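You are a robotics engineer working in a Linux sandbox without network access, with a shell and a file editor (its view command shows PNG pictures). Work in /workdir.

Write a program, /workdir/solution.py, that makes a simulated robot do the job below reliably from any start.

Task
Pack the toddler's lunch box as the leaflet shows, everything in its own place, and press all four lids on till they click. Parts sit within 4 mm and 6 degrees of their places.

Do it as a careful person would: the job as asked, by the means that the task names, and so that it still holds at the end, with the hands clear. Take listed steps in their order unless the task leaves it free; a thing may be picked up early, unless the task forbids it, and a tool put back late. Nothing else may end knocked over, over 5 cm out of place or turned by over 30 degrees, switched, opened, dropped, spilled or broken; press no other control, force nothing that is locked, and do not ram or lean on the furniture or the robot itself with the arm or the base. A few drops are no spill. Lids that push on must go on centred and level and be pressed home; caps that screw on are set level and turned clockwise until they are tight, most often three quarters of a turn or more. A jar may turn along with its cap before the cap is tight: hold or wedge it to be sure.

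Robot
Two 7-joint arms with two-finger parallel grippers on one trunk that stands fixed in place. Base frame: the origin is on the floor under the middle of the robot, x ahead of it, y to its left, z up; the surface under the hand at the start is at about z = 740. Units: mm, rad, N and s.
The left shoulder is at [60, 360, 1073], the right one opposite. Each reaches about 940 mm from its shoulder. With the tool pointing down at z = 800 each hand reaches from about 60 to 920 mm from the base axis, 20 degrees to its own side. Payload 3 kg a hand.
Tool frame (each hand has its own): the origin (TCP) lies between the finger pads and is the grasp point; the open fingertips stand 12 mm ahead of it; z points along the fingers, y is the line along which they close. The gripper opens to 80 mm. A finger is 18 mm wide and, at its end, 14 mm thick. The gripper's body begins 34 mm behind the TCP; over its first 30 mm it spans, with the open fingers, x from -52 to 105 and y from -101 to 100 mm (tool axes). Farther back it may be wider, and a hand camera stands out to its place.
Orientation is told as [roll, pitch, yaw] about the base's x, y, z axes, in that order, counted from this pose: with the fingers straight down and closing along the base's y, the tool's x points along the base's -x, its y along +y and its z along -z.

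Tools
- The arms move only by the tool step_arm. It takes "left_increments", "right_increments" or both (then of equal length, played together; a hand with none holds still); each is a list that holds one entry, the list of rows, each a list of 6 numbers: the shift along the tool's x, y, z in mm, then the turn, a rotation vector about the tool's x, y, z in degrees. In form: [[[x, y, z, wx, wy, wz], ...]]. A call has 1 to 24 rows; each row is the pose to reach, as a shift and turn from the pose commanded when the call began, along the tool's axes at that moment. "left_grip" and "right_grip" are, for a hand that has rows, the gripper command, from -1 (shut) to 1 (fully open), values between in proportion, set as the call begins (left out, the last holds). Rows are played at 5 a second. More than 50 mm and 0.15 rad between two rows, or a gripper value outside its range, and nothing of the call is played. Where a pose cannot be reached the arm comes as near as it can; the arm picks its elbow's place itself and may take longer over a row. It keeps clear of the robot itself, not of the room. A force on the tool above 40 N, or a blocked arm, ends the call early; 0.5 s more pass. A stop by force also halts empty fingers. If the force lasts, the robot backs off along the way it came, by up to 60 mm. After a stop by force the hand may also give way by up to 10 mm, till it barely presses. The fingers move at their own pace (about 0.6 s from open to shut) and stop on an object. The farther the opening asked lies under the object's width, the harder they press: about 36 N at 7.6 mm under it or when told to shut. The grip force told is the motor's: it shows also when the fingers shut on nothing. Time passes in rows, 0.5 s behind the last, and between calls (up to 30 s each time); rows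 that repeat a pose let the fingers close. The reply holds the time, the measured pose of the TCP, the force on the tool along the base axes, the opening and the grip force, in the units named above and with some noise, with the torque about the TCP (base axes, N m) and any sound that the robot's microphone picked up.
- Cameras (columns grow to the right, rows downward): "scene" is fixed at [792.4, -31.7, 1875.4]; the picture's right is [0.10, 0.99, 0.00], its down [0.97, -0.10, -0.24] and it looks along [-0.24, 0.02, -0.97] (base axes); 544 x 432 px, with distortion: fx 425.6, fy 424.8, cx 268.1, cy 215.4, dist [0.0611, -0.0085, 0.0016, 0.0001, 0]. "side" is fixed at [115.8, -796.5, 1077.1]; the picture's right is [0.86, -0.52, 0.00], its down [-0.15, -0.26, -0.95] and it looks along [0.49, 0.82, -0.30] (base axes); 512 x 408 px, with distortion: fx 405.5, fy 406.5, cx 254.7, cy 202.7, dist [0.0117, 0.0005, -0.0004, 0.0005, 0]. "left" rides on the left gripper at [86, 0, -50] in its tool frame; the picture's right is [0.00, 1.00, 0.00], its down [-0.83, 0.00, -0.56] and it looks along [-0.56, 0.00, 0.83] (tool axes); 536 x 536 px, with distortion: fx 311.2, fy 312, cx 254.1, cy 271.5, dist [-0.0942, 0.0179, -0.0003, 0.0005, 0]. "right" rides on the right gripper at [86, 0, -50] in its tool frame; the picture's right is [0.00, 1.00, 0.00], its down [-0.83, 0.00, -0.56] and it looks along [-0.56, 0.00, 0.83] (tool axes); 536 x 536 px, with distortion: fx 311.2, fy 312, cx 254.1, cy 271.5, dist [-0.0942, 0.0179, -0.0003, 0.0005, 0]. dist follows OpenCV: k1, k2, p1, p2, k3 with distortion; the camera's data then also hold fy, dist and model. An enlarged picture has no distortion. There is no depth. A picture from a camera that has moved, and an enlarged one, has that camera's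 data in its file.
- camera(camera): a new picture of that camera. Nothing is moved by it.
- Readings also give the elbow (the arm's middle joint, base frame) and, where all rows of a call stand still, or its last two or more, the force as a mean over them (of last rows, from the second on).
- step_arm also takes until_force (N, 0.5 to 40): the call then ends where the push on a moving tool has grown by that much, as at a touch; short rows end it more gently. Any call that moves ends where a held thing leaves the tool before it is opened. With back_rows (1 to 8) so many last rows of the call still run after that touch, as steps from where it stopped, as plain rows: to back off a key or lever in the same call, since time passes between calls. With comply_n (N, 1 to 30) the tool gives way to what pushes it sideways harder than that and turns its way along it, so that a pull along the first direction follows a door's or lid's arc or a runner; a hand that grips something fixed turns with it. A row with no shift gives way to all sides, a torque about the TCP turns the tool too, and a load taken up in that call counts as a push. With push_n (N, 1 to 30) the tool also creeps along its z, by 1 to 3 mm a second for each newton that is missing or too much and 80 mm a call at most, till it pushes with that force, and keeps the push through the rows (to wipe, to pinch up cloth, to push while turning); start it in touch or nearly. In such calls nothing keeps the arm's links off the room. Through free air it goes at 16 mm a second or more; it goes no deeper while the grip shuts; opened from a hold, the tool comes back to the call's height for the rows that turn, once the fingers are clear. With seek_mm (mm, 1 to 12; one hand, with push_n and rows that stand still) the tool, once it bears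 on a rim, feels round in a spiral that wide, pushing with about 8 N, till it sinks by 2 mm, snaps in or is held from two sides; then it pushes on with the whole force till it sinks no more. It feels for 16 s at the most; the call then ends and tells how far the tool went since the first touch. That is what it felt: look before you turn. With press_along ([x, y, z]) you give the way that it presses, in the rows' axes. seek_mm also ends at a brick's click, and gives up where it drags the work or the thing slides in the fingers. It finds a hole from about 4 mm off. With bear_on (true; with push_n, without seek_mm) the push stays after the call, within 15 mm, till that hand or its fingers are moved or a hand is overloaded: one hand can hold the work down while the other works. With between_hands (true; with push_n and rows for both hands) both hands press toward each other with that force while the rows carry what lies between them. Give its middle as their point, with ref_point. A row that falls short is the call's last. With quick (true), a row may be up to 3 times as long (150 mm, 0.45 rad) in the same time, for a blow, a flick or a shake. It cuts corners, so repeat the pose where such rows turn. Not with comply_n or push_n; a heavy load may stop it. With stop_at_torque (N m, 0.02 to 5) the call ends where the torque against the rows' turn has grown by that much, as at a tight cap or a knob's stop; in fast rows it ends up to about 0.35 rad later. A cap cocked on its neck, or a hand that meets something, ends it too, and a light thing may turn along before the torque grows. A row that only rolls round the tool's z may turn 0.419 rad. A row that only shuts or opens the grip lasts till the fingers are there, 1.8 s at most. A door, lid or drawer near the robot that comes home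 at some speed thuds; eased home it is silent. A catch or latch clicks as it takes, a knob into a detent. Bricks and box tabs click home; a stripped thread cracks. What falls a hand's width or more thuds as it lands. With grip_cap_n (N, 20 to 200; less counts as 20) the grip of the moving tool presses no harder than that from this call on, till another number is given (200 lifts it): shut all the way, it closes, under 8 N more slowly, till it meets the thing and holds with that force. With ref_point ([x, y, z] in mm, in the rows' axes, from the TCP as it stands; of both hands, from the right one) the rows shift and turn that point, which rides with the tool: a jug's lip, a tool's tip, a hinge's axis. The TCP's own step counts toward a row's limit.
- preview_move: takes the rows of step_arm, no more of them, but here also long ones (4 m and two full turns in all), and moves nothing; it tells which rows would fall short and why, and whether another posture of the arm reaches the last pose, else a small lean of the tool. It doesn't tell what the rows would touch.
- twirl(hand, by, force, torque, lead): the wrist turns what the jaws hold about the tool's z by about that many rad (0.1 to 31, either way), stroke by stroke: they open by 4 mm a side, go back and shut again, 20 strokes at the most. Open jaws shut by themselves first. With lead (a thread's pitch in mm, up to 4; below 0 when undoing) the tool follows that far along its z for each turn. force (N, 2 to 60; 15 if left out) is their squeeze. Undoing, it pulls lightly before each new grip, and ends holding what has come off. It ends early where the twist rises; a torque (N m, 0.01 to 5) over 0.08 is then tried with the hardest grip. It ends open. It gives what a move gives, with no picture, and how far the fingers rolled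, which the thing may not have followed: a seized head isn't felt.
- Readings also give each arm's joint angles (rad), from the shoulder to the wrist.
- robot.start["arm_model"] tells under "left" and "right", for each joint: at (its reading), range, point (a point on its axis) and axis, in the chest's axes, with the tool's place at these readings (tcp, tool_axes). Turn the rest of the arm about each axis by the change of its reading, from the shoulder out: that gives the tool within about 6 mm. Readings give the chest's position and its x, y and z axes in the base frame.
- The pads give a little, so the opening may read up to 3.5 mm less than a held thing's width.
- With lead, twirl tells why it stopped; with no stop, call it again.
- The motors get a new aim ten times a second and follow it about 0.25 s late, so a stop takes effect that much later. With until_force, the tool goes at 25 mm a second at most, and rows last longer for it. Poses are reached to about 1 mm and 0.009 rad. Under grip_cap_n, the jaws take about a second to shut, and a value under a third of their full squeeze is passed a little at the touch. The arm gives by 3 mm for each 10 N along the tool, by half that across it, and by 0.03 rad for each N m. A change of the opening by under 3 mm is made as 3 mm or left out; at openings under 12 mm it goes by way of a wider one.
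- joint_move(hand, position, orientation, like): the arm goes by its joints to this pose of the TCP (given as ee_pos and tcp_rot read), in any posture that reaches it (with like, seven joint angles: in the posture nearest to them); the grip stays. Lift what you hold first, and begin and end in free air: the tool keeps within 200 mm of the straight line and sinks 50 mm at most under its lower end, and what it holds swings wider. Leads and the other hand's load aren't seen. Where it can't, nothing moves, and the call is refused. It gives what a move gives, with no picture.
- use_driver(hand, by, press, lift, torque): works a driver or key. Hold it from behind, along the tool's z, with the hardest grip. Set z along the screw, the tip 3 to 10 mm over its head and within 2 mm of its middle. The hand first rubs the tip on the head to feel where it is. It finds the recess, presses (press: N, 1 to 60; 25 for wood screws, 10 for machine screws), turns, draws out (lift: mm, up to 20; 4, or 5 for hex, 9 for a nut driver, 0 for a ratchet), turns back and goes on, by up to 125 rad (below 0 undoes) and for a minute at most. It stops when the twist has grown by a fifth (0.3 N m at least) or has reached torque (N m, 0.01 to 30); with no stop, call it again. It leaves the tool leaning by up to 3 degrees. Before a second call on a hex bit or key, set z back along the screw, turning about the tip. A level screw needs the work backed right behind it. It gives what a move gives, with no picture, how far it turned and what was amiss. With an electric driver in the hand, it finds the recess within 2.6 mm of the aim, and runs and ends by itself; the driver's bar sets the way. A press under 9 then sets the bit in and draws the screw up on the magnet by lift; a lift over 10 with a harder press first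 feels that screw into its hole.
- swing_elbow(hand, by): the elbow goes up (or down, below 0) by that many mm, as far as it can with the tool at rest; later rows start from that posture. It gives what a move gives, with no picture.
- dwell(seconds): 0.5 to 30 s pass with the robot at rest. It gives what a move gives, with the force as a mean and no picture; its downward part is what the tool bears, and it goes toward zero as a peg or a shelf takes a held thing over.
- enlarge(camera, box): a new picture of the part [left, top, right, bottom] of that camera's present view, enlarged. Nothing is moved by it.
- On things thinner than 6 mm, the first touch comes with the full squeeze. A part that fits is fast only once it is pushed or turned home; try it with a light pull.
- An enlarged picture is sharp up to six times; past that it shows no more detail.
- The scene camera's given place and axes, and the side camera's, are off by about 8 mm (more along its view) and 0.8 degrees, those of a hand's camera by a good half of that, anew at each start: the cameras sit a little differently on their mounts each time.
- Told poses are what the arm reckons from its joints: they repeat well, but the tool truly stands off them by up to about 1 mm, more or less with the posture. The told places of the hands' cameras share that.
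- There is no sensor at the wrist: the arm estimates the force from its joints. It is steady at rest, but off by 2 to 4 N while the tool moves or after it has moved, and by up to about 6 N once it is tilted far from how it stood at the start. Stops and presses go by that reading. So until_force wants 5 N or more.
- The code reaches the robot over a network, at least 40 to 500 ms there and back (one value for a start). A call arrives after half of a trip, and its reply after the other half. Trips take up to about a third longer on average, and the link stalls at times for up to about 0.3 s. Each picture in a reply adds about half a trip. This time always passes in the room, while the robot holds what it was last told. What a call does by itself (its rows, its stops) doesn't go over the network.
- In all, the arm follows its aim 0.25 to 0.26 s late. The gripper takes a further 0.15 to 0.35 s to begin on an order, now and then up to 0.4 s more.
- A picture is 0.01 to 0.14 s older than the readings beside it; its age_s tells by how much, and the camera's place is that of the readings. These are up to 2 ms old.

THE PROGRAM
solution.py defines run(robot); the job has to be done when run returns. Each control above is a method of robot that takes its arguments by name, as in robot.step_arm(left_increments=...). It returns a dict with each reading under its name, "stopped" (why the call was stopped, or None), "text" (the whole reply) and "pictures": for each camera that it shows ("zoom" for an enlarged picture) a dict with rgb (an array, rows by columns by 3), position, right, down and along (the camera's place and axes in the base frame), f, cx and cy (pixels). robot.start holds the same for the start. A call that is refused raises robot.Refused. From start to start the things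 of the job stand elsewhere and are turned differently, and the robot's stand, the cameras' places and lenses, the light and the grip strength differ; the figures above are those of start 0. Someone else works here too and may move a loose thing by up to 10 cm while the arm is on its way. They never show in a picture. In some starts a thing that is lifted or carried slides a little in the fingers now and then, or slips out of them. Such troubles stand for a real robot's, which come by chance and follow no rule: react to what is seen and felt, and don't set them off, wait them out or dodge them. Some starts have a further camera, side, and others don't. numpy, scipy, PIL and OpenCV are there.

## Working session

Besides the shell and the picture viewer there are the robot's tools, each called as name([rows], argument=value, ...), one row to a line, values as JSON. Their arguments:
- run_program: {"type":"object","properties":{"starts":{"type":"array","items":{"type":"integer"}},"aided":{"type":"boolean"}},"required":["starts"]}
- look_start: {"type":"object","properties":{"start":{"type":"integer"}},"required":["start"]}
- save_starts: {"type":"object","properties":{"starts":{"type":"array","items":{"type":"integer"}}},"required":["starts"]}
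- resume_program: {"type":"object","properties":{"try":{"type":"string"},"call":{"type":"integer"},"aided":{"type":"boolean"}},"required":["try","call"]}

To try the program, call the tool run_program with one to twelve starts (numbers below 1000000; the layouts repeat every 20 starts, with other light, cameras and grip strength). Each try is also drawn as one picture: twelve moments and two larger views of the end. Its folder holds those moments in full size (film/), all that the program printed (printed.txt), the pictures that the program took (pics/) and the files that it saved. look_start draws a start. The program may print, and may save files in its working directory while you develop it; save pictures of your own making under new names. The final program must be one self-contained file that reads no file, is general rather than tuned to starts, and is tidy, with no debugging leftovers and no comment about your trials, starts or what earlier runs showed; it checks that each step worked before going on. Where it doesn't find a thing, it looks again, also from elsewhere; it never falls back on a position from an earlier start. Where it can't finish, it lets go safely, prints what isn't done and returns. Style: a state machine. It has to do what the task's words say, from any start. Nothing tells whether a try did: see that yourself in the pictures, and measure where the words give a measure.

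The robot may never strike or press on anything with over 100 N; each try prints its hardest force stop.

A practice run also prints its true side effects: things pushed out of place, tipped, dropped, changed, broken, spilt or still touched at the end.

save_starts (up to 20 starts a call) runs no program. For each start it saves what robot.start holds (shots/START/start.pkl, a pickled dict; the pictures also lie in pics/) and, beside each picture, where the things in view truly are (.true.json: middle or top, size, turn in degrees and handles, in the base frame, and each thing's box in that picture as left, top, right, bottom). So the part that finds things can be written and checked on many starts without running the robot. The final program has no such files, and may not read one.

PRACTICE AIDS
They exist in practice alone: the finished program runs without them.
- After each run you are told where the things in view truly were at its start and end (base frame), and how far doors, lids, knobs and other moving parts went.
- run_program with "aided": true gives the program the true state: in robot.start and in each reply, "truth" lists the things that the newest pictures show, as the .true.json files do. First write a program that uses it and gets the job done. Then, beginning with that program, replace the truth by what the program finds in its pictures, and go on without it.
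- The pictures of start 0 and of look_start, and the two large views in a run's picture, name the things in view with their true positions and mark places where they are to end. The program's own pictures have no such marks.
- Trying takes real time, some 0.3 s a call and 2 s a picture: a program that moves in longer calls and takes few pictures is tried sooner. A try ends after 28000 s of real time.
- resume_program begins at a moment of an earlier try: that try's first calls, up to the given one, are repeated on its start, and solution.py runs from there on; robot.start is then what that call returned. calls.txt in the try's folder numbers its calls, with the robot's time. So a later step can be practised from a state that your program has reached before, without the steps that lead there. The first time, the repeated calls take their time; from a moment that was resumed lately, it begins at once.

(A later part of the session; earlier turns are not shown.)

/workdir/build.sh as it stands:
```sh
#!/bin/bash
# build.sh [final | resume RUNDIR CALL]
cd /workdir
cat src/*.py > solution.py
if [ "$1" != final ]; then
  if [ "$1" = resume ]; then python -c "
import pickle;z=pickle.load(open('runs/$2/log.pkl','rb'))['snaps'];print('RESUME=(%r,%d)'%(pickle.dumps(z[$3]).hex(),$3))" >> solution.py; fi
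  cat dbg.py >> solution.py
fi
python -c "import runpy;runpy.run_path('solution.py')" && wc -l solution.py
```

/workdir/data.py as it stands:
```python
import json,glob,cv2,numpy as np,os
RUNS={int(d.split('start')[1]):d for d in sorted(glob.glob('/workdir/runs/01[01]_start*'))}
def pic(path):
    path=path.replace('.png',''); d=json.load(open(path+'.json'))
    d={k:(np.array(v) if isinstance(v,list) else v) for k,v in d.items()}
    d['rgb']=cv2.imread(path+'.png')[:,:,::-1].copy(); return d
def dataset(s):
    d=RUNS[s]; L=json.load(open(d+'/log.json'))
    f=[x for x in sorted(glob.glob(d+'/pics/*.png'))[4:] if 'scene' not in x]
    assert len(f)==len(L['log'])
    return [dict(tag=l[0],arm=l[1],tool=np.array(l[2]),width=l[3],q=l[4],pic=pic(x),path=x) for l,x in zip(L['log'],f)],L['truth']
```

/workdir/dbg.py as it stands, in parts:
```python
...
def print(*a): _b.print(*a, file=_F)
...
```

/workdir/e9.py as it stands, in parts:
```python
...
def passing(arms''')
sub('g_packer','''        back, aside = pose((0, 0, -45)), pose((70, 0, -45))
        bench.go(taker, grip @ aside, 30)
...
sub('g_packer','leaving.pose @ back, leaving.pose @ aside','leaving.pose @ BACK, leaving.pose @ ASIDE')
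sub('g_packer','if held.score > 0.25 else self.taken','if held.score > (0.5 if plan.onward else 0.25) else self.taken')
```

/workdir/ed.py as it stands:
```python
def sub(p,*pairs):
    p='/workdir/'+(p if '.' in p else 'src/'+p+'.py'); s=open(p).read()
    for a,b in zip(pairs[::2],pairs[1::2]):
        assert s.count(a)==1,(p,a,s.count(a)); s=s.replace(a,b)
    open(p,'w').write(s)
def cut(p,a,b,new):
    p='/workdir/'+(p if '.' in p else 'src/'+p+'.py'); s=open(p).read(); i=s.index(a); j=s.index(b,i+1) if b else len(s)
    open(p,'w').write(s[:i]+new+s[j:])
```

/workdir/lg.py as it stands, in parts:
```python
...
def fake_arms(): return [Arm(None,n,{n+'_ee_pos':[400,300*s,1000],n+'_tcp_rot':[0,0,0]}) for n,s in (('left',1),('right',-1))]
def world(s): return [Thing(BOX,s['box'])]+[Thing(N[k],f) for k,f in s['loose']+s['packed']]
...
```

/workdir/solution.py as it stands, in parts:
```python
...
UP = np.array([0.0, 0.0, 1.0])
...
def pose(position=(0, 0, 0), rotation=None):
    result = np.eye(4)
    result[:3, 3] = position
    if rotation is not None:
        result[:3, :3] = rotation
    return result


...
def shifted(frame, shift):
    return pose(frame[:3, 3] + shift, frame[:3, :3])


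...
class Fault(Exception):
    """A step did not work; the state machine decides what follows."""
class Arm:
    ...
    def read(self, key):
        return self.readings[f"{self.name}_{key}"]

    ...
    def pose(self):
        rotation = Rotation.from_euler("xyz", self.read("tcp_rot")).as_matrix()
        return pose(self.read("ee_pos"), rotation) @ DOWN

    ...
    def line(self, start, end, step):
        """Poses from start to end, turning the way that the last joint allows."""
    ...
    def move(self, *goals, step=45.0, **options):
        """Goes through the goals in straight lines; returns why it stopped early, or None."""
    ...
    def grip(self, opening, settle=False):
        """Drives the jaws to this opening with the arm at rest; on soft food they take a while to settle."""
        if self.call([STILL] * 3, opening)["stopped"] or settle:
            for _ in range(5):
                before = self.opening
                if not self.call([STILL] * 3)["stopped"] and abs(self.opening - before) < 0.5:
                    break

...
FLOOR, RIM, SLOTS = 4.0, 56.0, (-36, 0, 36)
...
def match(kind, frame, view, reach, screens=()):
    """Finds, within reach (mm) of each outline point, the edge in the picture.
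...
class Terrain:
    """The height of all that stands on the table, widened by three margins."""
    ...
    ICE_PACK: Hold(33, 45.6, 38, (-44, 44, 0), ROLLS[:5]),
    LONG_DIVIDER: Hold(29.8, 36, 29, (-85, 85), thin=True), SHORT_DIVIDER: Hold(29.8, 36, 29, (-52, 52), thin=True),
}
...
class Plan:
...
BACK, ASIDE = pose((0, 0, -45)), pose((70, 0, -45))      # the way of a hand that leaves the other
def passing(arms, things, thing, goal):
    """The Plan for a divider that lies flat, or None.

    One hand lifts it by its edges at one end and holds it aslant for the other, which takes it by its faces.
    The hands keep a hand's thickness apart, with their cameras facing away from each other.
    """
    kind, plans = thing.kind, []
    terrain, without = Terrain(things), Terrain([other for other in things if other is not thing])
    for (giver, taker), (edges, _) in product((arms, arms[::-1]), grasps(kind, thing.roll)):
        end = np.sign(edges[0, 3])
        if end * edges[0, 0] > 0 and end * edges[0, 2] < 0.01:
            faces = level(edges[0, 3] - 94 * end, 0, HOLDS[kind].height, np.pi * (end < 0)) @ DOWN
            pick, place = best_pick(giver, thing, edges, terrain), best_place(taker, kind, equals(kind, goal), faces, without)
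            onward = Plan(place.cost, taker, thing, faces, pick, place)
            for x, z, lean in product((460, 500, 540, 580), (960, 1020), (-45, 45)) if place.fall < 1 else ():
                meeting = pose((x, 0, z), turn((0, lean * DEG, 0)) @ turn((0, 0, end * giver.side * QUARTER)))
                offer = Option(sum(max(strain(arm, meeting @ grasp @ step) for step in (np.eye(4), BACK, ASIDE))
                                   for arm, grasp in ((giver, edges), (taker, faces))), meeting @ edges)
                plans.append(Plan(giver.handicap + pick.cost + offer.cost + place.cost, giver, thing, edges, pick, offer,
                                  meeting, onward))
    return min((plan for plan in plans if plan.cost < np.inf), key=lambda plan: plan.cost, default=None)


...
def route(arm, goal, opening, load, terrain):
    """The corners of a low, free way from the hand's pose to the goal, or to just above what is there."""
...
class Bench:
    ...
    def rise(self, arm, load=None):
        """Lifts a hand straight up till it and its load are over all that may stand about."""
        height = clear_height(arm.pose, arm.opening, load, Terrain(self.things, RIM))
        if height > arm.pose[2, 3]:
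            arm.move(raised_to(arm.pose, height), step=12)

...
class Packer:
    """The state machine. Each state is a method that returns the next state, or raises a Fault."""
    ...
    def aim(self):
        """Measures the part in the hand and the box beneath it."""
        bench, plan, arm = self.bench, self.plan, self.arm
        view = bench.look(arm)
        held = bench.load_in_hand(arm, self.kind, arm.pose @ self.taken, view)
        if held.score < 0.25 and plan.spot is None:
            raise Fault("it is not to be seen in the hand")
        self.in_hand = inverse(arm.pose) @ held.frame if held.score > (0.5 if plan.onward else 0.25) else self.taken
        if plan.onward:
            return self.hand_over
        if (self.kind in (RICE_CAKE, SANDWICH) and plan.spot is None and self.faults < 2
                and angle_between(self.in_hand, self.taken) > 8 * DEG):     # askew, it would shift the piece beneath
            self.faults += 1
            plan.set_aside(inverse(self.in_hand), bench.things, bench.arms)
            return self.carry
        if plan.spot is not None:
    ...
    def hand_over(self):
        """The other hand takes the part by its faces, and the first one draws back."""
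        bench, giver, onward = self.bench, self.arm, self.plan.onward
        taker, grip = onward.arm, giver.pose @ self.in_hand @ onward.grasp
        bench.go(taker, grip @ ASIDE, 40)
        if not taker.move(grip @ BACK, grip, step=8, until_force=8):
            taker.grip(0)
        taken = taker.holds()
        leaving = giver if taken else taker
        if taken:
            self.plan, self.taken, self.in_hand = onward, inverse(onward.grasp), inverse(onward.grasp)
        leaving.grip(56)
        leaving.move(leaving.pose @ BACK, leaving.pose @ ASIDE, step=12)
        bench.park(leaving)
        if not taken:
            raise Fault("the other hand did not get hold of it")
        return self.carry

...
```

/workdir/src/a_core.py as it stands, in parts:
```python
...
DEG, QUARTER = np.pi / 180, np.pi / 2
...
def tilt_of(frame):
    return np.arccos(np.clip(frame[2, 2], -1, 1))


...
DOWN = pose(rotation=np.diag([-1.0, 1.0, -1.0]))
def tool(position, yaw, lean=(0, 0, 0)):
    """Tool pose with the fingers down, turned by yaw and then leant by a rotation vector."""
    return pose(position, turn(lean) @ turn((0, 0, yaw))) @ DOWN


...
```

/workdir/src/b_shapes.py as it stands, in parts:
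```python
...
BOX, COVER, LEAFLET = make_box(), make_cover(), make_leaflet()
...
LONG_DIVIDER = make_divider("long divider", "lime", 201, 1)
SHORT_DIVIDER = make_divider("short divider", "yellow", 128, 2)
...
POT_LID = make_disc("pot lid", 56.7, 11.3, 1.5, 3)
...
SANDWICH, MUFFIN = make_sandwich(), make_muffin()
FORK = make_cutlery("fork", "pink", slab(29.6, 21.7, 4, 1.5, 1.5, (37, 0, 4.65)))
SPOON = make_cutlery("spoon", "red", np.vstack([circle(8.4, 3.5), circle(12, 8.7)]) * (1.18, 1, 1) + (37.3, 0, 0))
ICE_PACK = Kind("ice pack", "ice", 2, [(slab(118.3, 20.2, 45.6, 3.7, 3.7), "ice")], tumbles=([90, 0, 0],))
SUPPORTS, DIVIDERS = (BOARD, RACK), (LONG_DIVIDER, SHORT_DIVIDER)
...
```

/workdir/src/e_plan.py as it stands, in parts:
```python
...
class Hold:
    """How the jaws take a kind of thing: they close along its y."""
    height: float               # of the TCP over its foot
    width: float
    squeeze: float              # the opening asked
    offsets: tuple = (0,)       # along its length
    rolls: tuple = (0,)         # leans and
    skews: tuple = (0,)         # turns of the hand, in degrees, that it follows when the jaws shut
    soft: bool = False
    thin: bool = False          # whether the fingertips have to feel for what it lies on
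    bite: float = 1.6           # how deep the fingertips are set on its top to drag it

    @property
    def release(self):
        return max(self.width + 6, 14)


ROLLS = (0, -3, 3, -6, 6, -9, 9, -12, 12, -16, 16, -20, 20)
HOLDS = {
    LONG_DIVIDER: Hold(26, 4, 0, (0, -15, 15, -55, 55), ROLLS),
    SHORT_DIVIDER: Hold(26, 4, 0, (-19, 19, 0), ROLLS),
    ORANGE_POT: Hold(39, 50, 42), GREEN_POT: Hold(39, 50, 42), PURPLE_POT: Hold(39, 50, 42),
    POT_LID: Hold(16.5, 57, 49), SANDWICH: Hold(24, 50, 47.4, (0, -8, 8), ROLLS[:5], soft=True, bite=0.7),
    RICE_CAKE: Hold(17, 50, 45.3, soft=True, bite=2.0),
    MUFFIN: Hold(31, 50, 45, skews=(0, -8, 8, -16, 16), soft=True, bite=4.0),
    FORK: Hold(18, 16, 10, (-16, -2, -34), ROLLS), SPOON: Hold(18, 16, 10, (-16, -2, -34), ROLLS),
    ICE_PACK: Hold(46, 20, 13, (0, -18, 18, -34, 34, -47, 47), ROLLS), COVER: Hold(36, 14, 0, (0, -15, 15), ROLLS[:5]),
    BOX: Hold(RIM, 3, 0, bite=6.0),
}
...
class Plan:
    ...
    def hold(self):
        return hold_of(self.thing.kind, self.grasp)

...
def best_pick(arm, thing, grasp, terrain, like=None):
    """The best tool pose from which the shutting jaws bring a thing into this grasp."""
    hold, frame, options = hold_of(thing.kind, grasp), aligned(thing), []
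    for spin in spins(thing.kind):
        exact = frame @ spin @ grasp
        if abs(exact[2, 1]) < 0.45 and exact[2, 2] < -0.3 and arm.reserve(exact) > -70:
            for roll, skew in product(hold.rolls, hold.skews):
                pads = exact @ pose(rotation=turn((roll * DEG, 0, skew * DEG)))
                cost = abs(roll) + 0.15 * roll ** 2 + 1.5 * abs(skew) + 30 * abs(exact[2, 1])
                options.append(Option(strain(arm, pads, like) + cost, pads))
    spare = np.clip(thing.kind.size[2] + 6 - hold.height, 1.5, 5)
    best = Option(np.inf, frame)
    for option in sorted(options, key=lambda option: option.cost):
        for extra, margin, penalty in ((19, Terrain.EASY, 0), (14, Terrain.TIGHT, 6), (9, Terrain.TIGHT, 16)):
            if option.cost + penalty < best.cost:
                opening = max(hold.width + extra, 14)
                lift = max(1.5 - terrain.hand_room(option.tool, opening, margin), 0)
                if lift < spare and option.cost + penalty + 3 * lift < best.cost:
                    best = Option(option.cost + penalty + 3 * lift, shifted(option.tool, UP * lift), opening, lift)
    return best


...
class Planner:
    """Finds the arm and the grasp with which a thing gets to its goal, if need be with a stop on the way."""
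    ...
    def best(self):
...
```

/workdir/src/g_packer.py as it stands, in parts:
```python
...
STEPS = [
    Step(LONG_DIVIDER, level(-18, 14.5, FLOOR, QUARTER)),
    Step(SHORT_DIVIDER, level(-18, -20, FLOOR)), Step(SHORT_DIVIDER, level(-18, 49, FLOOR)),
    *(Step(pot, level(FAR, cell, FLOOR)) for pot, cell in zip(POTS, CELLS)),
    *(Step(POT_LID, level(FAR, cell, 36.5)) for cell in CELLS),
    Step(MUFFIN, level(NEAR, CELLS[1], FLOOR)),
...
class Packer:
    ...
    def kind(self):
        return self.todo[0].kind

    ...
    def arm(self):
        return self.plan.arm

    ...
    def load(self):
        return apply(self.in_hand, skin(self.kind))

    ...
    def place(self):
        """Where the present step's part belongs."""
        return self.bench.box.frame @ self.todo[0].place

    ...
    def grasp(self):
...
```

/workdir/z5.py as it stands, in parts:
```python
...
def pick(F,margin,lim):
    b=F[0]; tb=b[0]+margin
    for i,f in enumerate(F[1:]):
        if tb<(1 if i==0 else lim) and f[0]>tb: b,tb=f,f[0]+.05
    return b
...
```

```bash
cd /workdir; cat > e10.py <<'EOF'
from ed import *
sub('e_plan','''    soft: bool = False
''','''    spare: float = 5.0          # how much higher it may be taken for want of room
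    soft: bool = False
''','''    spare = np.clip(thing.kind.size[2] + 6 - hold.height, 1.5, 5)
''','','if lift < spare and','if lift < hold.spare and',
'''    LONG_DIVIDER: Hold(26, 4, 0, (0, -15, 15, -55, 55), ROLLS),
    SHORT_DIVIDER: Hold(26, 4, 0, (-19, 19, 0), ROLLS),
''','''    LONG_DIVIDER: Hold(26, 4, 0, (0, -15, 15, -55, 55), ROLLS, spare=11),
    SHORT_DIVIDER: Hold(26, 4, 0, (-19, 19, 0), ROLLS, spare=11),
''','''    POT_LID: Hold(16.5, 57, 49), SANDWICH: Hold(24, 50, 47.4, (0, -8, 8), ROLLS[:5], soft=True, bite=0.7),
''','''    POT_LID: Hold(16.5, 57, 49, spare=1.5),
    SANDWICH: Hold(24, 50, 47.4, (0, -8, 8), ROLLS[:5], spare=4, soft=True, bite=0.7),
''','''    FORK: Hold(18, 16, 10, (-16, -2, -34), ROLLS), SPOON: Hold(18, 16, 10, (-16, -2, -34), ROLLS),
    ICE_PACK: Hold(46, 20, 13, (0, -18, 18, -34, 34, -47, 47), ROLLS), COVER: Hold(36, 14, 0, (0, -15, 15), ROLLS[:5]),
''','''    FORK: Hold(18, 16, 10, (-16, -2, -34), ROLLS, spare=3.5), SPOON: Hold(18, 16, 10, (-16, -2, -34), ROLLS, spare=3.5),
    ICE_PACK: Hold(46, 20, 13, (0, -18, 18, -34, 34, -47, 47), ROLLS),
    COVER: Hold(36, 14, 0, (0, -15, 15), ROLLS[:5], spare=1.5),
''')
EOF
python e10.py; cat > a4.py <<'EOF'
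from lg import *
seen={}
for d in sorted(glob.glob('runs/0[345]*_start*/log.pkl'))[::-1]:
    s=int(d.split('start')[1].split('/')[0])%20
    if s in seen: continue
    z=pickle.load(open(d,'rb'))['snaps']
    if z and min(z)<60 and len(z[min(z)]['loose'])>=21: seen[s]=z[min(z)]
pickle.dump(seen,open('lay20.pkl','wb'))
for s in sorted(seen):
    out='%2d '%s
    for h,sp in ((26,11),(32,5)):
        for k in DIVIDERS: HOLDS[k].height,HOLDS[k].spare=h,sp
        W=world(seen[s]); arms=fake_arms()
        for st in STEPS[:3]:
            goal=W[0].frame@st.place
            ps=[Planner(arms,W,t,goal).best() for t in W if t.kind is st.kind and not t.perched]
            p=min(filter(None,ps),key=lambda p:p.cost,default=None)
            if not p: out+=' NONE'; break
            out+=' | %s c%.0f t%.0f o%.0f l%.0f p%.0f f%.0f'%(p.arm.name[0],p.pick.cost,tilt_of(p.pick.tool@DOWN)/DEG,p.pick.opening,p.pick.fall,tilt_of(p.grasp@DOWN)/DEG,p.place.fall)
            p.thing.frame=goal; p.thing.perched=True
        out+=' ###'
    print(out)
EOF
python a4.py
```

```text
 0  | l c7 t0 o18 l0 p0 f0 | l c7 t0 o18 l0 p0 f0 | l c1 t0 o23 l0 p0 f0 ### | l c1 t0 o23 l0 p0 f0 | l c1 t0 o23 l0 p0 f0 | l c1 t0 o23 l0 p0 f0 ###
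 1  | l c45 t9 o18 l4 p0 f0 | l c7 t0 o18 l0 p0 f0 | l c2 t0 o23 l0 p0 f0 ### | l c32 t9 o23 l2 p0 f0 | l c1 t0 o23 l0 p0 f0 | l c2 t0 o23 l0 p0 f0 ###
 2  | l c7 t0 o18 l0 p0 f0 | l c2 t0 o23 l0 p0 f0 | l c1 t0 o23 l0 p0 f0 ### | l c1 t0 o23 l0 p0 f0 | l c1 t0 o23 l0 p0 f0 | l c1 t0 o23 l0 p0 f0 ###
 3  | l c9 t0 o18 l0 p0 f0 | l c7 t0 o18 l0 p0 f0 | l c1 t0 o23 l0 p0 f0 ### | l c4 t0 o23 l0 p0 f0 | l c1 t0 o23 l0 p0 f0 | l c1 t0 o23 l0 p0 f0 ###
 4  | l c7 t0 o18 l0 p0 f0 | l c7 t0 o18 l0 p0 f0 | l c1 t0 o23 l0 p0 f0 ### | l c1 t0 o23 l0 p0 f0 | l c1 t0 o23 l0 p0 f0 | l c1 t0 o23 l0 p0 f0 ###
 5  | l c7 t0 o18 l0 p0 f0 | l c7 t0 o18 l0 p0 f0 | l c1 t0 o23 l0 p0 f0 ### | l c1 t0 o23 l0 p0 f0 | l c1 t0 o23 l0 p0 f0 | l c1 t0 o23 l0 p0 f0 ###
 6  | l c7 t0 o18 l0 p0 f0 | l c7 t0 o18 l0 p0 f0 | l c1 t0 o23 l0 p0 f0 ### | l c1 t0 o23 l0 p0 f0 | l c1 t0 o23 l0 p0 f0 | l c1 t0 o23 l0 p0 f0 ###
 7  | l c7 t0 o18 l0 p0 f0 | l c7 t0 o18 l0 p0 f0 | l c1 t0 o23 l0 p0 f0 ### | l c1 t0 o23 l0 p0 f0 | l c1 t0 o23 l0 p0 f0 | l c1 t0 o23 l0 p0 f0 ###
 8  | l c7 t0 o18 l0 p0 f0 | l c7 t0 o18 l0 p0 f0 | l c1 t0 o23 l0 p0 f0 ### | l c1 t0 o23 l0 p0 f0 | l c1 t0 o23 l0 p0 f0 | l c1 t0 o23 l0 p0 f0 ###
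 9  | l c6 t0 o18 l0 p0 f0 | l c6 t0 o18 l0 p0 f0 | l c0 t0 o23 l0 p0 f0 ### | l c0 t0 o23 l0 p0 f0 | l c0 t0 o23 l0 p0 f0 | l c0 t0 o23 l0 p0 f0 ###
10  | l c8 t0 o18 l0 p0 f0 | l c7 t0 o18 l0 p0 f0 | l c1 t0 o23 l0 p0 f0 ### | l c1 t0 o23 l0 p0 f0 | l c1 t0 o23 l0 p0 f0 | l c1 t0 o23 l0 p0 f0 ###
11  | l c7 t0 o18 l0 p0 f0 | l c7 t0 o18 l0 p0 f0 | l c1 t0 o23 l0 p0 f0 ### | l c1 t0 o23 l0 p0 f0 | l c1 t0 o23 l0 p0 f0 | l c1 t0 o23 l0 p0 f0 ###
12  | l c7 t0 o18 l0 p0 f0 | l c7 t0 o18 l0 p0 f0 | l c1 t0 o23 l0 p0 f0 ### | l c1 t0 o23 l0 p0 f0 | l c1 t0 o23 l0 p0 f0 | l c1 t0 o23 l0 p0 f0 ###
13  | l c7 t0 o18 l0 p0 f0 | l c7 t0 o18 l0 p0 f0 | l c1 t0 o23 l0 p0 f0 ### | l c1 t0 o23 l0 p0 f0 | l c1 t0 o23 l0 p0 f0 | l c1 t0 o23 l0 p0 f0 ###
14  | l c63 t12 o18 l6 p0 f0 | l c7 t0 o18 l0 p0 f0 | l c4 t0 o23 l0 p0 f0 ### | l c51 t12 o23 l4 p0 f0 | l c1 t0 o23 l0 p0 f0 | l c3 t0 o23 l0 p0 f0 ###
15  | l c7 t0 o18 l0 p0 f0 | l c7 t0 o18 l0 p0 f0 | l c1 t0 o23 l0 p0 f0 ### | l c1 t0 o23 l0 p0 f0 | l c1 t0 o23 l0 p0 f0 | l c1 t0 o23 l0 p0 f0 ###
16  | l c7 t0 o18 l0 p0 f0 | l c2 t0 o23 l0 p0 f0 | l c1 t0 o23 l0 p0 f0 ### | l c1 t0 o23 l0 p0 f0 | l c1 t0 o23 l0 p0 f0 | l c1 t0 o23 l0 p0 f0 ###
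17  | l c7 t0 o18 l0 p0 f0 | l c7 t0 o18 l0 p0 f0 | l c1 t0 o23 l0 p0 f0 ### | l c1 t0 o23 l0 p0 f0 | l c1 t0 o23 l0 p0 f0 | l c1 t0 o23 l0 p0 f0 ###
18  | l c9 t0 o18 l0 p0 f0 | l c7 t0 o18 l0 p0 f0 | l c1 t0 o23 l0 p0 f0 ### | l c3 t0 o23 l0 p0 f0 | l c1 t0 o23 l0 p0 f0 | l c1 t0 o23 l0 p0 f0 ###
19  | l c7 t0 o18 l0 p0 f0 | r c7 t0 o18 l0 p0 f0 | l c1 t0 o23 l0 p0 f0 ### | l c1 t0 o23 l0 p0 f0 | r c1 t0 o23 l0 p0 f0 | l c1 t0 o23 l0 p0 f0 ###
```

```bash
cd /workdir; sed -i 's/for h,sp in ((26,11),(32,5)):/for h,sp in ((29,8),(30,7)):/' a4.py; python a4.py | sed 's/ p0 f0//g; s/ t0//g; s/ l0//g' | awk '{$1=$1};1' | grep -v -E "^[0-9]+( \| [lr] c[0-9] o23){3} ###( \| [lr] c[0-9] o23){3} ###"; grep -A14 -m1 "VIA" runs/052_start169/dbg.txt | grep -v load_in | cut -c1-200;  grep -B8 -A12 -m1 "other hand" runs/052_start169/dbg.txt | cut -c1-240
```

```text
1 | l c36 t9 o18 l1 | l c1 o23 | l c2 o23 ### | l c33 t9 o18 | l c1 o23 | l c2 o23 ###
14 | l c54 t12 o18 l3 | l c1 o23 | l c3 o23 ### | l c51 t12 o18 l2 | l c1 o23 | l c3 o23 ###
  plan left c38 at[816.8 189.9 743.2] pick t3 c10 o55 l2.2 g(-85,p90) place z981 fall0 VIA [460.   0. 960.]
    relocate long divider v65 s0.97 n119 d[-0.1 -0.1 -0. ] a0.0 err[0.7 0.8 1.1] y-0.3 t87/90
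    relocate long divider v65 s0.98 n119 d[-0.1 -0.1 -0.3] a1.9 err[0.7 0.7 0.9] y-0.5 t88/90
    close_in long divider v67 s0.97 n119 d[ 0.   0.6 -0.4] a0.1 err[0.7 1.4 0.7] y-0.1 t87/90
     #70 l [789.9 270.8 755. ] F[-1.   0.8  1.7] w54.7/0.0 row 6 (left hand): the force on the tool changed by as much as w 
    grasp #71 w34.9/34.7
     #76 r [ 430.1   -9.2 1001.6] F[-2.  -1.7  0.1] w40.0/0.0 row 14 (right hand): the force on the tool changed by as much as 
long divider: the other hand did not get hold of it
    load_in_hand long divider v74 s0.19 n74 d[ 0.9 -2.2 -0.2] a0.0 err[10.8 -2.5 10.6] y6.9 t45/45
    load_in_hand long divider v74 s0.42 n61 d[ 8.3 -1.1  6.2] a3.3 err[16.1 -1.3 14.8] y10.3 t45/45
    load_in_hand long divider v74 s0.43 n59 d[11.7 -1.4  9.6] a3.4 err[16.  -1.6 14.7] y10.4 t45/45
    load_in_hand long divider v74 s0.50 n106 d[ 7.4 -4.2  6.5] a4.3 err[0.3 1.1 0.1] y-2.9 t45/45
    load_in_hand long divider v74 s0.44 n52 d[-4.3 -0.8 -5.1] a8.8 err[17.6 -1.4 17.6] y12.1 t45/45
    load_in_hand long divider v74 s0.14 n115 d[-3.1  3.9 -5. ] a4.4 err[-24.7  21.1 -25.9] y-27.5 t45/45
    load_in_hand long divider v74 s0.43 n45 d[-17.6  -6.7 -16.7] a21.1 err[20.5 -1.7 22.3] y15.6 t45/45
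     #76 r [ 430.1   -9.2 1001.6] F[-2.  -1.7  0.1] w40.0/0.0 row 14 (right hand): the force on the tool changed by as much as 
long divider: the other hand did not get hold of it
RECOVER long divider #83 t194 cpu33 j3 0.5 0.2
    load_in_hand long divider v85 s0.18 n74 d[ 0.2 -2.6  0.3] a0.1 err[ 9.4 -2.3 11.1] y6.0 t45/45
    load_in_hand long divider v85 s0.42 n59 d[ 8.  -1.   6.5] a3.1 err[15.  -0.7 15.2] y9.3 t45/45
    load_in_hand long divider v85 s0.41 n59 d[11.3 -1.4  9.6] a3.0 err[14.8 -1.  14.8] y9.2 t45/45
    load_in_hand long divider v85 s0.49 n106 d[ 8.2 -4.4  5.8] a4.4 err[ 0.4  1.3 -0.5] y-3.2 t45/45
    load_in_hand long divider v85 s0.45 n51 d[-4.5 -0.8 -4.5] a8.8 err[16.6 -0.8 18.3] y11.2 t45/45
    load_in_hand long divider v85 s0.13 n116 d[-3.1  3.9 -4.6] a4.4 err[-25.5  21.5 -25.5] y-28.3 t45/45
    load_in_hand long divider v85 s0.36 n40 d[-14.7  -7.2 -13.3] a18.0 err[22.7 -1.5 25.8] y17.9 t45/45
  HANDED right [441.7  -8.7 990.5] w3.6/34.9
    load_in_hand long divider v93 s0.58 n62 d[ 0.1 -0.   0.5] a0.3 err[-0.5  1.1  1.6] y0.0 t0/1
    load_in_hand long divider v93 s0.56 n63 d[ 0.1 -0.3  3.8] a2.4 err[-0.5  0.8  1.9] y-0.0 t2/1
    load_in_hand long divider v93 s0.54 n66 d[ 0.1 -0.5  6.6] a3.9 err[-0.4  0.6 -0.3] y-0.0 t4/1
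```

```bash
cd /workdir; cat > e11.py <<'EOF'
from ed import *
sub('e_plan','Hold(26, 4, 0, (0, -15, 15, -55, 55), ROLLS, spare=11)','Hold(30, 4, 0, (0, -15, 15, -55, 55), ROLLS, spare=7)',
'Hold(26, 4, 0, (-19, 19, 0), ROLLS, spare=11)','Hold(30, 4, 0, (-19, 19, 0), ROLLS, spare=7)',
'''    LONG_DIVIDER: Hold(29.8, 36, 29, (-85, 85), thin=True), SHORT_DIVIDER''','''    LONG_DIVIDER: Hold(29.8, 36, 29, (-52, 52, -85, 85), thin=True),
    SHORT_DIVIDER''',
'''                plans.append(Plan(giver.handicap + pick.cost + offer.cost + place.cost, giver, thing, edges, pick, offer,
                                  meeting, onward))
''','''                cost = giver.handicap + pick.cost + offer.cost + place.cost + 0.3 * abs(edges[0, 3])
                plans.append(Plan(cost, giver, thing, edges, pick, offer, meeting, onward))
''')
sub('g_packer','if held.score > (0.5 if plan.onward else 0.25) else self.taken','if held.score > 0.25 else self.taken',
'grip @ ASIDE, 40)','grip @ ASIDE, 56)')
EOF
python e11.py; cat > hk_div.txt <<'EOF'
ONLY=3
PRE='''
import random
rnd=random.Random(int(P.robot.start['left_ee_pos'][0]*10))
fracs={k:rnd.uniform(0.03,0.55) for k in (3,2,1)}
_carry=Packer.carry; done=[]
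def carry(s):
    if len(s.todo) not in done:
        done.append(len(s.todo)); a=s.arm; frac=fracs[len(s.todo)]
        b.rise(a,s.load)
        corners=route(a, shifted(s.plan.place.tool,UP*12), a.opening, s.load, Terrain(b.things,RIM))
        fr=a.line(a.pose,corners[0],20)+a.line(corners[0],corners[-2],20); k=int(frac*len(fr))
        a.move(fr[k]); a.move(fr[min(k+5,len(fr)-1)],opening=14,step=30); a.grip(0)
        raise Fault('emulated drop %.2f at %s'%(frac,a.pose[:3,3]))
    return _carry(s)
Packer.carry=carry
'''
EOF
./build.sh; cat hk_div.txt >> solution.py
python - <<'EOF'
import glob,re,collections,os
C=collections.Counter(); n=0
for d in sorted(glob.glob('runs/0[2-4]*_start*')):
    if not os.path.exists(d+'/calls.txt'): continue
    f=d+'/dbg.txt' if os.path.exists(d+'/dbg.txt') else d+'/printed.txt'
    s=open(f).read()
    if 'emulated' in s or len(open(d+'/calls.txt').readlines())<300 and 'left the tool' not in s: continue
    n+=1
    ks=[l.split(':')[0] for l in s.split('\n') if re.match(r'^[a-z ]+: .*(left the tool|slipped out|did not come up)',l)]
    for k in ks: C[k]+=1
    if any('divider' in k for k in ks): print(d,ks)
print(n,C)
EOF
```

```text
2227 solution.py
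runs/045_start204 ['short divider', 'green pot', 'pot lid']
runs/045_start205 ['short divider']
runs/045_start207 ['short divider']
91 Counter({'orange pot': 7, 'pot lid': 7, 'fork': 7, 'muffin': 6, 'spoon': 6, 'ice pack': 6, 'rice cake': 5, 'green pot': 4, 'short divider': 3, 'purple pot': 2})
```

run_program(starts=[174,176,177,178,179,181], aided=true)

```text
start 174: the program ran to its end; ended at 426 s after 223 calls; force stops 0; side effects: none; picture: runs/053_start174/film.png
truly, at the start (base frame, mm): lunch box middle [695.0, 0.0, 768.0], turned -90.0 degrees; long divider middle [880.0, 234.0, 764.0], turned -95.0 degrees; short divider middle [808.0, 240.0, 764.0], turned -95.0 degrees; short divider middle [844.0, 237.0, 764.0], turned -95.0 degrees; purple snack pot middle [582.0, -520.0, 759.0], turned -142.0 degrees; green snack pot middle [680.0, -402.0, 759.0], turned 15.0 degrees; orange snack pot middle [880.0, -108.0, 759.0], turned -176.0 degrees; sandwich square middle [830.0, 442.0, 751.0], turned 31.0 degrees; rice cake middle [633.0, 194.0, 758.0], turned 57.0 degrees; sandwich square middle [585.0, 381.0, 761.0], turned -93.0 degrees; rice cake middle [535.0, 201.0, 753.0], turned 176.0 degrees; mini muffin middle [510.0, 295.0, 760.0], turned 73.0 degrees; ice pack middle [859.0, 40.0, 763.0], turned 27.0 degrees; chunky spoon middle [551.0, 87.0, 748.0], turned 90.0 degrees; chunky fork middle [567.0, -64.0, 748.0], turned -110.0 degrees; snack pot lid middle [590.0, -178.0, 745.0], turned -71.0 degrees
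truly, at the end (base frame, mm): lunch box middle [695.0, 0.0, 768.0], turned -90.0 degrees; long divider middle [867.0, 234.0, 758.0], turned -95.0 degrees; short divider middle [812.0, 239.0, 764.0], turned -95.0 degrees; short divider middle [847.0, 236.0, 764.0], turned -95.0 degrees; purple snack pot middle [582.0, -520.0, 759.0], turned -142.0 degrees; green snack pot middle [680.0, -402.0, 759.0], turned 15.0 degrees; orange snack pot middle [880.0, -108.0, 759.0], turned -176.0 degrees; sandwich square middle [830.0, 442.0, 751.0], turned 31.0 degrees; rice cake middle [633.0, 194.0, 758.0], turned 57.0 degrees; sandwich square middle [585.0, 381.0, 761.0], turned -93.0 degrees; rice cake middle [535.0, 201.0, 753.0], turned 176.0 degrees; mini muffin middle [510.0, 295.0, 760.0], turned 73.0 degrees; ice pack middle [859.0, 40.0, 763.0], turned 27.0 degrees; chunky spoon middle [551.0, 87.0, 748.0], turned 90.0 degrees; chunky fork middle [567.0, -64.0, 748.0], turned -110.0 degrees; snack pot lid middle [590.0, -178.0, 745.0], turned -71.0 degrees

start 176: the program ran to its end; ended at 422 s after 222 calls; force stops 0; side effects: none; picture: runs/053_start176/film.png
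truly, at the start (base frame, mm): lunch box middle [645.0, 6.0, 768.0], turned -88.0 degrees; long divider middle [786.0, 261.0, 764.0], turned -96.0 degrees; short divider middle [715.0, 269.0, 764.0], turned -96.0 degrees; short divider middle [750.0, 265.0, 764.0], turned -96.0 degrees; purple snack pot middle [596.0, -305.0, 759.0], turned -102.0 degrees; green snack pot middle [580.0, -506.0, 759.0], turned 153.0 degrees; orange snack pot middle [589.0, -166.0, 759.0], turned 63.0 degrees; sandwich square middle [637.0, 284.0, 761.0], turned 116.0 degrees; rice cake middle [540.0, 310.0, 758.0], turned -12.0 degrees; sandwich square middle [581.0, 397.0, 761.0], turned -88.0 degrees; rice cake middle [437.0, 282.0, 748.0], turned -52.0 degrees; mini muffin middle [529.0, 202.0, 770.0], turned 17.0 degrees; ice pack middle [785.0, -6.0, 763.0], turned -92.0 degrees; chunky spoon middle [487.0, 116.0, 748.0], turned -167.0 degrees; chunky fork middle [488.0, 21.0, 748.0], turned 122.0 degrees; snack pot lid middle [483.0, -106.0, 745.0], turned -97.0 degrees
truly, at the end (base frame, mm): lunch box middle [645.0, 6.0, 768.0], turned -88.0 degrees; long divider middle [734.0, 182.0, 768.0], turned -85.0 degrees; short divider middle [712.0, 269.0, 764.0], turned -97.0 degrees; short divider middle [750.0, 265.0, 764.0], turned -97.0 degrees; purple snack pot middle [596.0, -305.0, 759.0], turned -102.0 degrees; green snack pot middle [580.0, -506.0, 759.0], turned 153.0 degrees; orange snack pot middle [589.0, -166.0, 759.0], turned 63.0 degrees; sandwich square middle [637.0, 284.0, 761.0], turned 116.0 degrees; rice cake middle [540.0, 310.0, 758.0], turned -12.0 degrees; sandwich square middle [581.0, 397.0, 761.0], turned -88.0 degrees; rice cake middle [437.0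, 282.0, 748.0], turned -52.0 degrees; mini muffin middle [529.0, 202.0, 770.0], turned 17.0 degrees; ice pack middle [785.0, -6.0, 763.0], turned -92.0 degrees; chunky spoon middle [487.0, 116.0, 748.0], turned -167.0 degrees; chunky fork middle [488.0, 21.0, 748.0], turned 122.0 degrees; snack pot lid middle [483.0, -106.0, 745.0], turned -97.0 degrees

start 177: the program ran to its end; ended at 593 s after 320 calls; force stops 0; side effects: none; picture: runs/053_start177/film.png
truly, at the start (base frame, mm): lunch box middle [595.0, -50.0, 768.0], turned -90.0 degrees; long divider middle [754.0, 266.0, 764.0], turned -82.0 degrees; short divider middle [683.0, 256.0, 764.0], turned -82.0 degrees; short divider middle [718.0, 261.0, 764.0], turned -82.0 degrees; purple snack pot middle [535.0, -345.0, 759.0], turned -110.0 degrees; green snack pot middle [526.0, -443.0, 759.0], turned 45.0 degrees; orange snack pot middle [549.0, -248.0, 759.0], turned -76.0 degrees; sandwich square middle [743.0, 425.0, 751.0], turned 68.0 degrees; rice cake middle [475.0, 239.0, 758.0], turned -70.0 degrees; sandwich square middle [476.0, 406.0, 758.0], turned -15.0 degrees; rice cake middle [459.0, 141.0, 754.0], turned 1.0 degrees; mini muffin middle [583.0, 156.0, 770.0], turned 105.0 degrees; ice pack middle [761.0, 80.0, 763.0], turned -149.0 degrees; chunky spoon middle [436.0, 29.0, 748.0], turned -100.0 degrees; chunky fork middle [437.0, -72.0, 748.0], turned 172.0 degrees; snack pot lid middle [450.0, -184.0, 745.0], turned -68.0 degrees
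truly, at the end (base frame, mm): lunch box middle [595.0, -48.0, 768.0], turned -90.0 degrees; long divider middle [577.0, -34.0, 762.0], turned -90.0 degrees; short divider middle [638.0, 131.0, 763.0], turned -56.0 degrees; short divider middle [578.0, -69.0, 762.0], turned 0.0 degrees; purple snack pot middle [535.0, -345.0, 759.0], turned -110.0 degrees; green snack pot middle [526.0, -443.0, 759.0], turned 45.0 degrees; orange snack pot middle [549.0, -248.0, 759.0], turned -76.0 degrees; sandwich square middle [743.0, 425.0, 751.0], turned 68.0 degrees; rice cake middle [475.0, 239.0, 758.0], turned -70.0 degrees; sandwich square middle [476.0, 406.0, 758.0], turned -15.0 degrees; rice cake middle [459.0, 141.0, 754.0], turned 1.0 degrees; mini muffin middle [583.0, 156.0, 770.0], turned 105.0 degrees; ice pack middle [761.0, 80.0, 763.0], turned -149.0 degrees; chunky spoon middle [436.0, 29.0, 748.0], turned -100.0 degrees; chunky fork middle [437.0, -72.0, 748.0], turned 172.0 degrees; snack pot lid middle [450.0, -184.0, 745.0], turned -68.0 degrees

start 178: the program ran to its end; ended at 658 s after 322 calls; force stops 0; side effects: none; picture: runs/053_start178/film.png
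truly, at the start (base frame, mm): lunch box middle [685.0, -11.0, 768.0], turned -87.0 degrees; long divider middle [850.0, 298.0, 764.0], turned -91.0 degrees; short divider middle [778.0, 300.0, 764.0], turned -91.0 degrees; short divider middle [814.0, 299.0, 764.0], turned -91.0 degrees; purple snack pot middle [724.0, -193.0, 759.0], turned 63.0 degrees; green snack pot middle [613.0, -459.0, 759.0], turned 19.0 degrees; orange snack pot middle [839.0, -191.0, 759.0], turned 159.0 degrees; sandwich square middle [568.0, 495.0, 751.0], turned 117.0 degrees; rice cake middle [675.0, 229.0, 758.0], turned 162.0 degrees; sandwich square middle [799.0, 501.0, 751.0], turned 124.0 degrees; rice cake middle [708.0, 349.0, 758.0], turned 134.0 degrees; mini muffin middle [938.0, 281.0, 760.0], turned 136.0 degrees; ice pack middle [847.0, 122.0, 763.0], turned -110.0 degrees; chunky spoon middle [556.0, 79.0, 748.0], turned -80.0 degrees; chunky fork middle [532.0, -67.0, 748.0], turned -65.0 degrees; snack pot lid middle [696.0, -282.0, 745.0], turned -84.0 degrees
truly, at the end (base frame, mm): lunch box middle [688.0, -11.0, 768.0], turned -87.0 degrees; long divider middle [670.0, 2.0, 762.0], turned -87.0 degrees; short divider middle [770.0, 162.0, 745.0], turned -71.0 degrees; short divider middle [664.0, 23.0, 762.0], turned -87.0 degrees; purple snack pot middle [724.0, -193.0, 759.0], turned 63.0 degrees; green snack pot middle [613.0, -459.0, 759.0], turned 19.0 degrees; orange snack pot middle [839.0, -191.0, 759.0], turned 159.0 degrees; sandwich square middle [568.0, 495.0, 751.0], turned 117.0 degrees; rice cake middle [675.0, 228.0, 758.0], turned 162.0 degrees; sandwich square middle [799.0, 501.0, 751.0], turned 124.0 degrees; rice cake middle [708.0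, 349.0, 758.0], turned 134.0 degrees; mini muffin middle [938.0, 281.0, 760.0], turned 136.0 degrees; ice pack middle [847.0, 122.0, 763.0], turned -110.0 degrees; chunky spoon middle [556.0, 79.0, 748.0], turned -80.0 degrees; chunky fork middle [532.0, -67.0, 748.0], turned -65.0 degrees; snack pot lid middle [696.0, -282.0, 745.0], turned -84.0 degrees

start 179: the program ran to its end; ended at 694 s after 304 calls; force stops 0; side effects: none; picture: runs/053_start179/film.png
truly, at the start (base frame, mm): lunch box middle [595.0, -150.0, 768.0], turned -90.0 degrees; long divider middle [746.0, 140.0, 764.0], turned -90.0 degrees; short divider middle [674.0, 140.0, 764.0], turned -90.0 degrees; short divider middle [710.0, 140.0, 764.0], turned -90.0 degrees; purple snack pot middle [579.0, -541.0, 759.0], turned 129.0 degrees; green snack pot middle [466.0, -569.0, 759.0], turned -62.0 degrees; orange snack pot middle [526.0, -330.0, 759.0], turned -22.0 degrees; sandwich square middle [521.0, 23.0, 761.0], turned -177.0 degrees; rice cake middle [510.0, 319.0, 748.0], turned 31.0 degrees; sandwich square middle [630.0, 294.0, 756.0], turned 28.0 degrees; rice cake middle [395.0, 101.0, 748.0], turned 62.0 degrees; mini muffin middle [854.0, 239.0, 760.0], turned -93.0 degrees; ice pack middle [735.0, -111.0, 763.0], turned -105.0 degrees; chunky spoon middle [441.0, -66.0, 748.0], turned 63.0 degrees; chunky fork middle [434.0, -210.0, 748.0], turned 2.0 degrees; snack pot lid middle [432.0, -322.0, 745.0], turned 28.0 degrees
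truly, at the end (base frame, mm): lunch box middle [595.0, -151.0, 768.0], turned -90.0 degrees; long divider middle [577.0, -137.0, 762.0], turned -90.0 degrees; short divider middle [661.0, 30.0, 751.0], turned -129.0 degrees; short divider middle [578.0, -172.0, 762.0], turned -180.0 degrees; purple snack pot middle [579.0, -541.0, 759.0], turned 129.0 degrees; green snack pot middle [466.0, -569.0, 759.0], turned -62.0 degrees; orange snack pot middle [526.0, -330.0, 759.0], turned -22.0 degrees; sandwich square middle [521.0, 23.0, 761.0], turned -177.0 degrees; rice cake middle [510.0, 319.0, 748.0], turned 31.0 degrees; sandwich square middle [630.0, 294.0, 756.0], turned 28.0 degrees; rice cake middle [395.0, 101.0, 748.0], turned 62.0 degrees; mini muffin middle [854.0, 239.0, 760.0], turned -93.0 degrees; ice pack middle [735.0, -111.0, 763.0], turned -105.0 degrees; chunky spoon middle [441.0, -66.0, 748.0], turned 63.0 degrees; chunky fork middle [434.0, -210.0, 748.0], turned 2.0 degrees; snack pot lid middle [432.0, -322.0, 745.0], turned 28.0 degrees

start 181: the program ran to its end; ended at 411 s after 181 calls; force stops 0; side effects: none; picture: runs/053_start181/film.png
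truly, at the start (base frame, mm): lunch box middle [695.0, -50.0, 768.0], turned -90.0 degrees; long divider middle [867.0, 199.0, 764.0], turned -106.0 degrees; short divider middle [798.0, 219.0, 764.0], turned -106.0 degrees; short divider middle [832.0, 209.0, 764.0], turned -106.0 degrees; purple snack pot middle [539.0, -540.0, 759.0], turned -179.0 degrees; green snack pot middle [835.0, -196.0, 759.0], turned 104.0 degrees; orange snack pot middle [663.0, -268.0, 759.0], turned 121.0 degrees; sandwich square middle [712.0, 427.0, 751.0], turned 60.0 degrees; rice cake middle [565.0, 125.0, 758.0], turned 150.0 degrees; sandwich square middle [589.0, 379.0, 758.0], turned -144.0 degrees; rice cake middle [578.0, 242.0, 758.0], turned -120.0 degrees; mini muffin middle [655.0, 239.0, 770.0], turned -88.0 degrees; ice pack middle [855.0, 24.0, 763.0], turned 176.0 degrees; chunky spoon middle [538.0, 13.0, 748.0], turned 91.0 degrees; chunky fork middle [543.0, -129.0, 748.0], turned 132.0 degrees; snack pot lid middle [546.0, -259.0, 745.0], turned -91.0 degrees
truly, at the end (base frame, mm): lunch box middle [697.0, -50.0, 768.0], turned -90.0 degrees; long divider middle [679.0, -35.0, 762.0], turned -90.0 degrees; short divider middle [680.0, 0.0, 762.0], turned -180.0 degrees; short divider middle [680.0, -70.0, 762.0], turned 0.0 degrees; purple snack pot middle [539.0, -540.0, 759.0], turned -179.0 degrees; green snack pot middle [835.0, -196.0, 759.0], turned 104.0 degrees; orange snack pot middle [663.0, -268.0, 759.0], turned 121.0 degrees; sandwich square middle [712.0, 427.0, 751.0], turned 60.0 degrees; rice cake middle [565.0, 125.0, 758.0], turned 150.0 degrees; sandwich square middle [589.0, 379.0, 758.0], turned -144.0 degrees; rice cake middle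 [578.0, 242.0, 758.0], turned -120.0 degrees; mini muffin middle [655.0, 239.0, 770.0], turned -88.0 degrees; ice pack middle [855.0, 24.0, 763.0], turned 176.0 degrees; chunky spoon middle [538.0, 13.0, 748.0], turned 91.0 degrees; chunky fork middle [543.0, -129.0, 748.0], turned 132.0 degrees; snack pot lid middle [546.0, -259.0, 745.0], turned -91.0 degrees
```

```bash
cd /workdir; python rep.py 053 | cut -c1-150 | grep -v "^  SEEK"; grep -c HANDED runs/053*/dbg.txt | tr '\n' ' '
```

```text
== 053_start174 ['END #223 t426 cpu47']
  long divider: emulated drop 0.35 at [758.3 100.7 867.2]
  long divider: there is none that a hand can take
  Not done: long divider, short divider, short divider
== 053_start176 ['END #222 t422 cpu48']
  long divider: emulated drop 0.23 at [700.8 131.5 861.1]
  long divider: there is none that a hand can take
  Not done: long divider, short divider, short divider
== 053_start177 ['END #320 t593 cpu55']
  long divider: emulated drop 0.43 at [626.   48.4 861.7]
  long divider: it does not go down into its place
  short divider: emulated drop 0.16 at [628.3 130.1 857.9]
  short divider: emulated drop 0.16 at [599.6  86.2 858.7]
  short divider: there is none that a hand can take
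  Not done: short divider
== 053_start178 ['END #322 t658 cpu58']
  long divider: emulated drop 0.09 at [788.3 200.5 861.8]
  long divider: it stands too high
  long divider: the fingers met something on their way down
  short divider: emulated drop 0.32 at [705.7 116.  857.8]
  short divider: it is no longer where it was
  short divider: via [ 460.    0. 1020.]
  short divider: the jaws did not get hold of it
  Not done: short divider, short divider
== 053_start179 ['END #304 t694 cpu56']
  long divider: emulated drop 0.53 at [607.8 -86.5 862.5]
  short divider: emulated drop 0.25 at [607.  -42.3 857.5]
  short divider: there is none that a hand can take
  short divider: the jaws did not get hold of it
  Not done: short divider
== 053_start181 ['END #181 t411 cpu39']
  long divider: emulated drop 0.54 at [701.4  -5.9 865.6]
  long divider: via [460.   0. 960.]
  short divider: emulated drop 0.26 at [729.9  74.2 857.6]
  short divider: via [ 460.    0. 1020.]
  short divider: emulated drop 0.14 at [654.5 127.5 930.1]
  short divider: the other hand did not get hold of it
runs/053_start174/dbg.txt:0 runs/053_start176/dbg.txt:0 runs/053_start177/dbg.txt:0 runs/053_start178/dbg.txt:0 runs/053_start179/dbg.txt:0 runs/053_start181/dbg.txt:2 
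```

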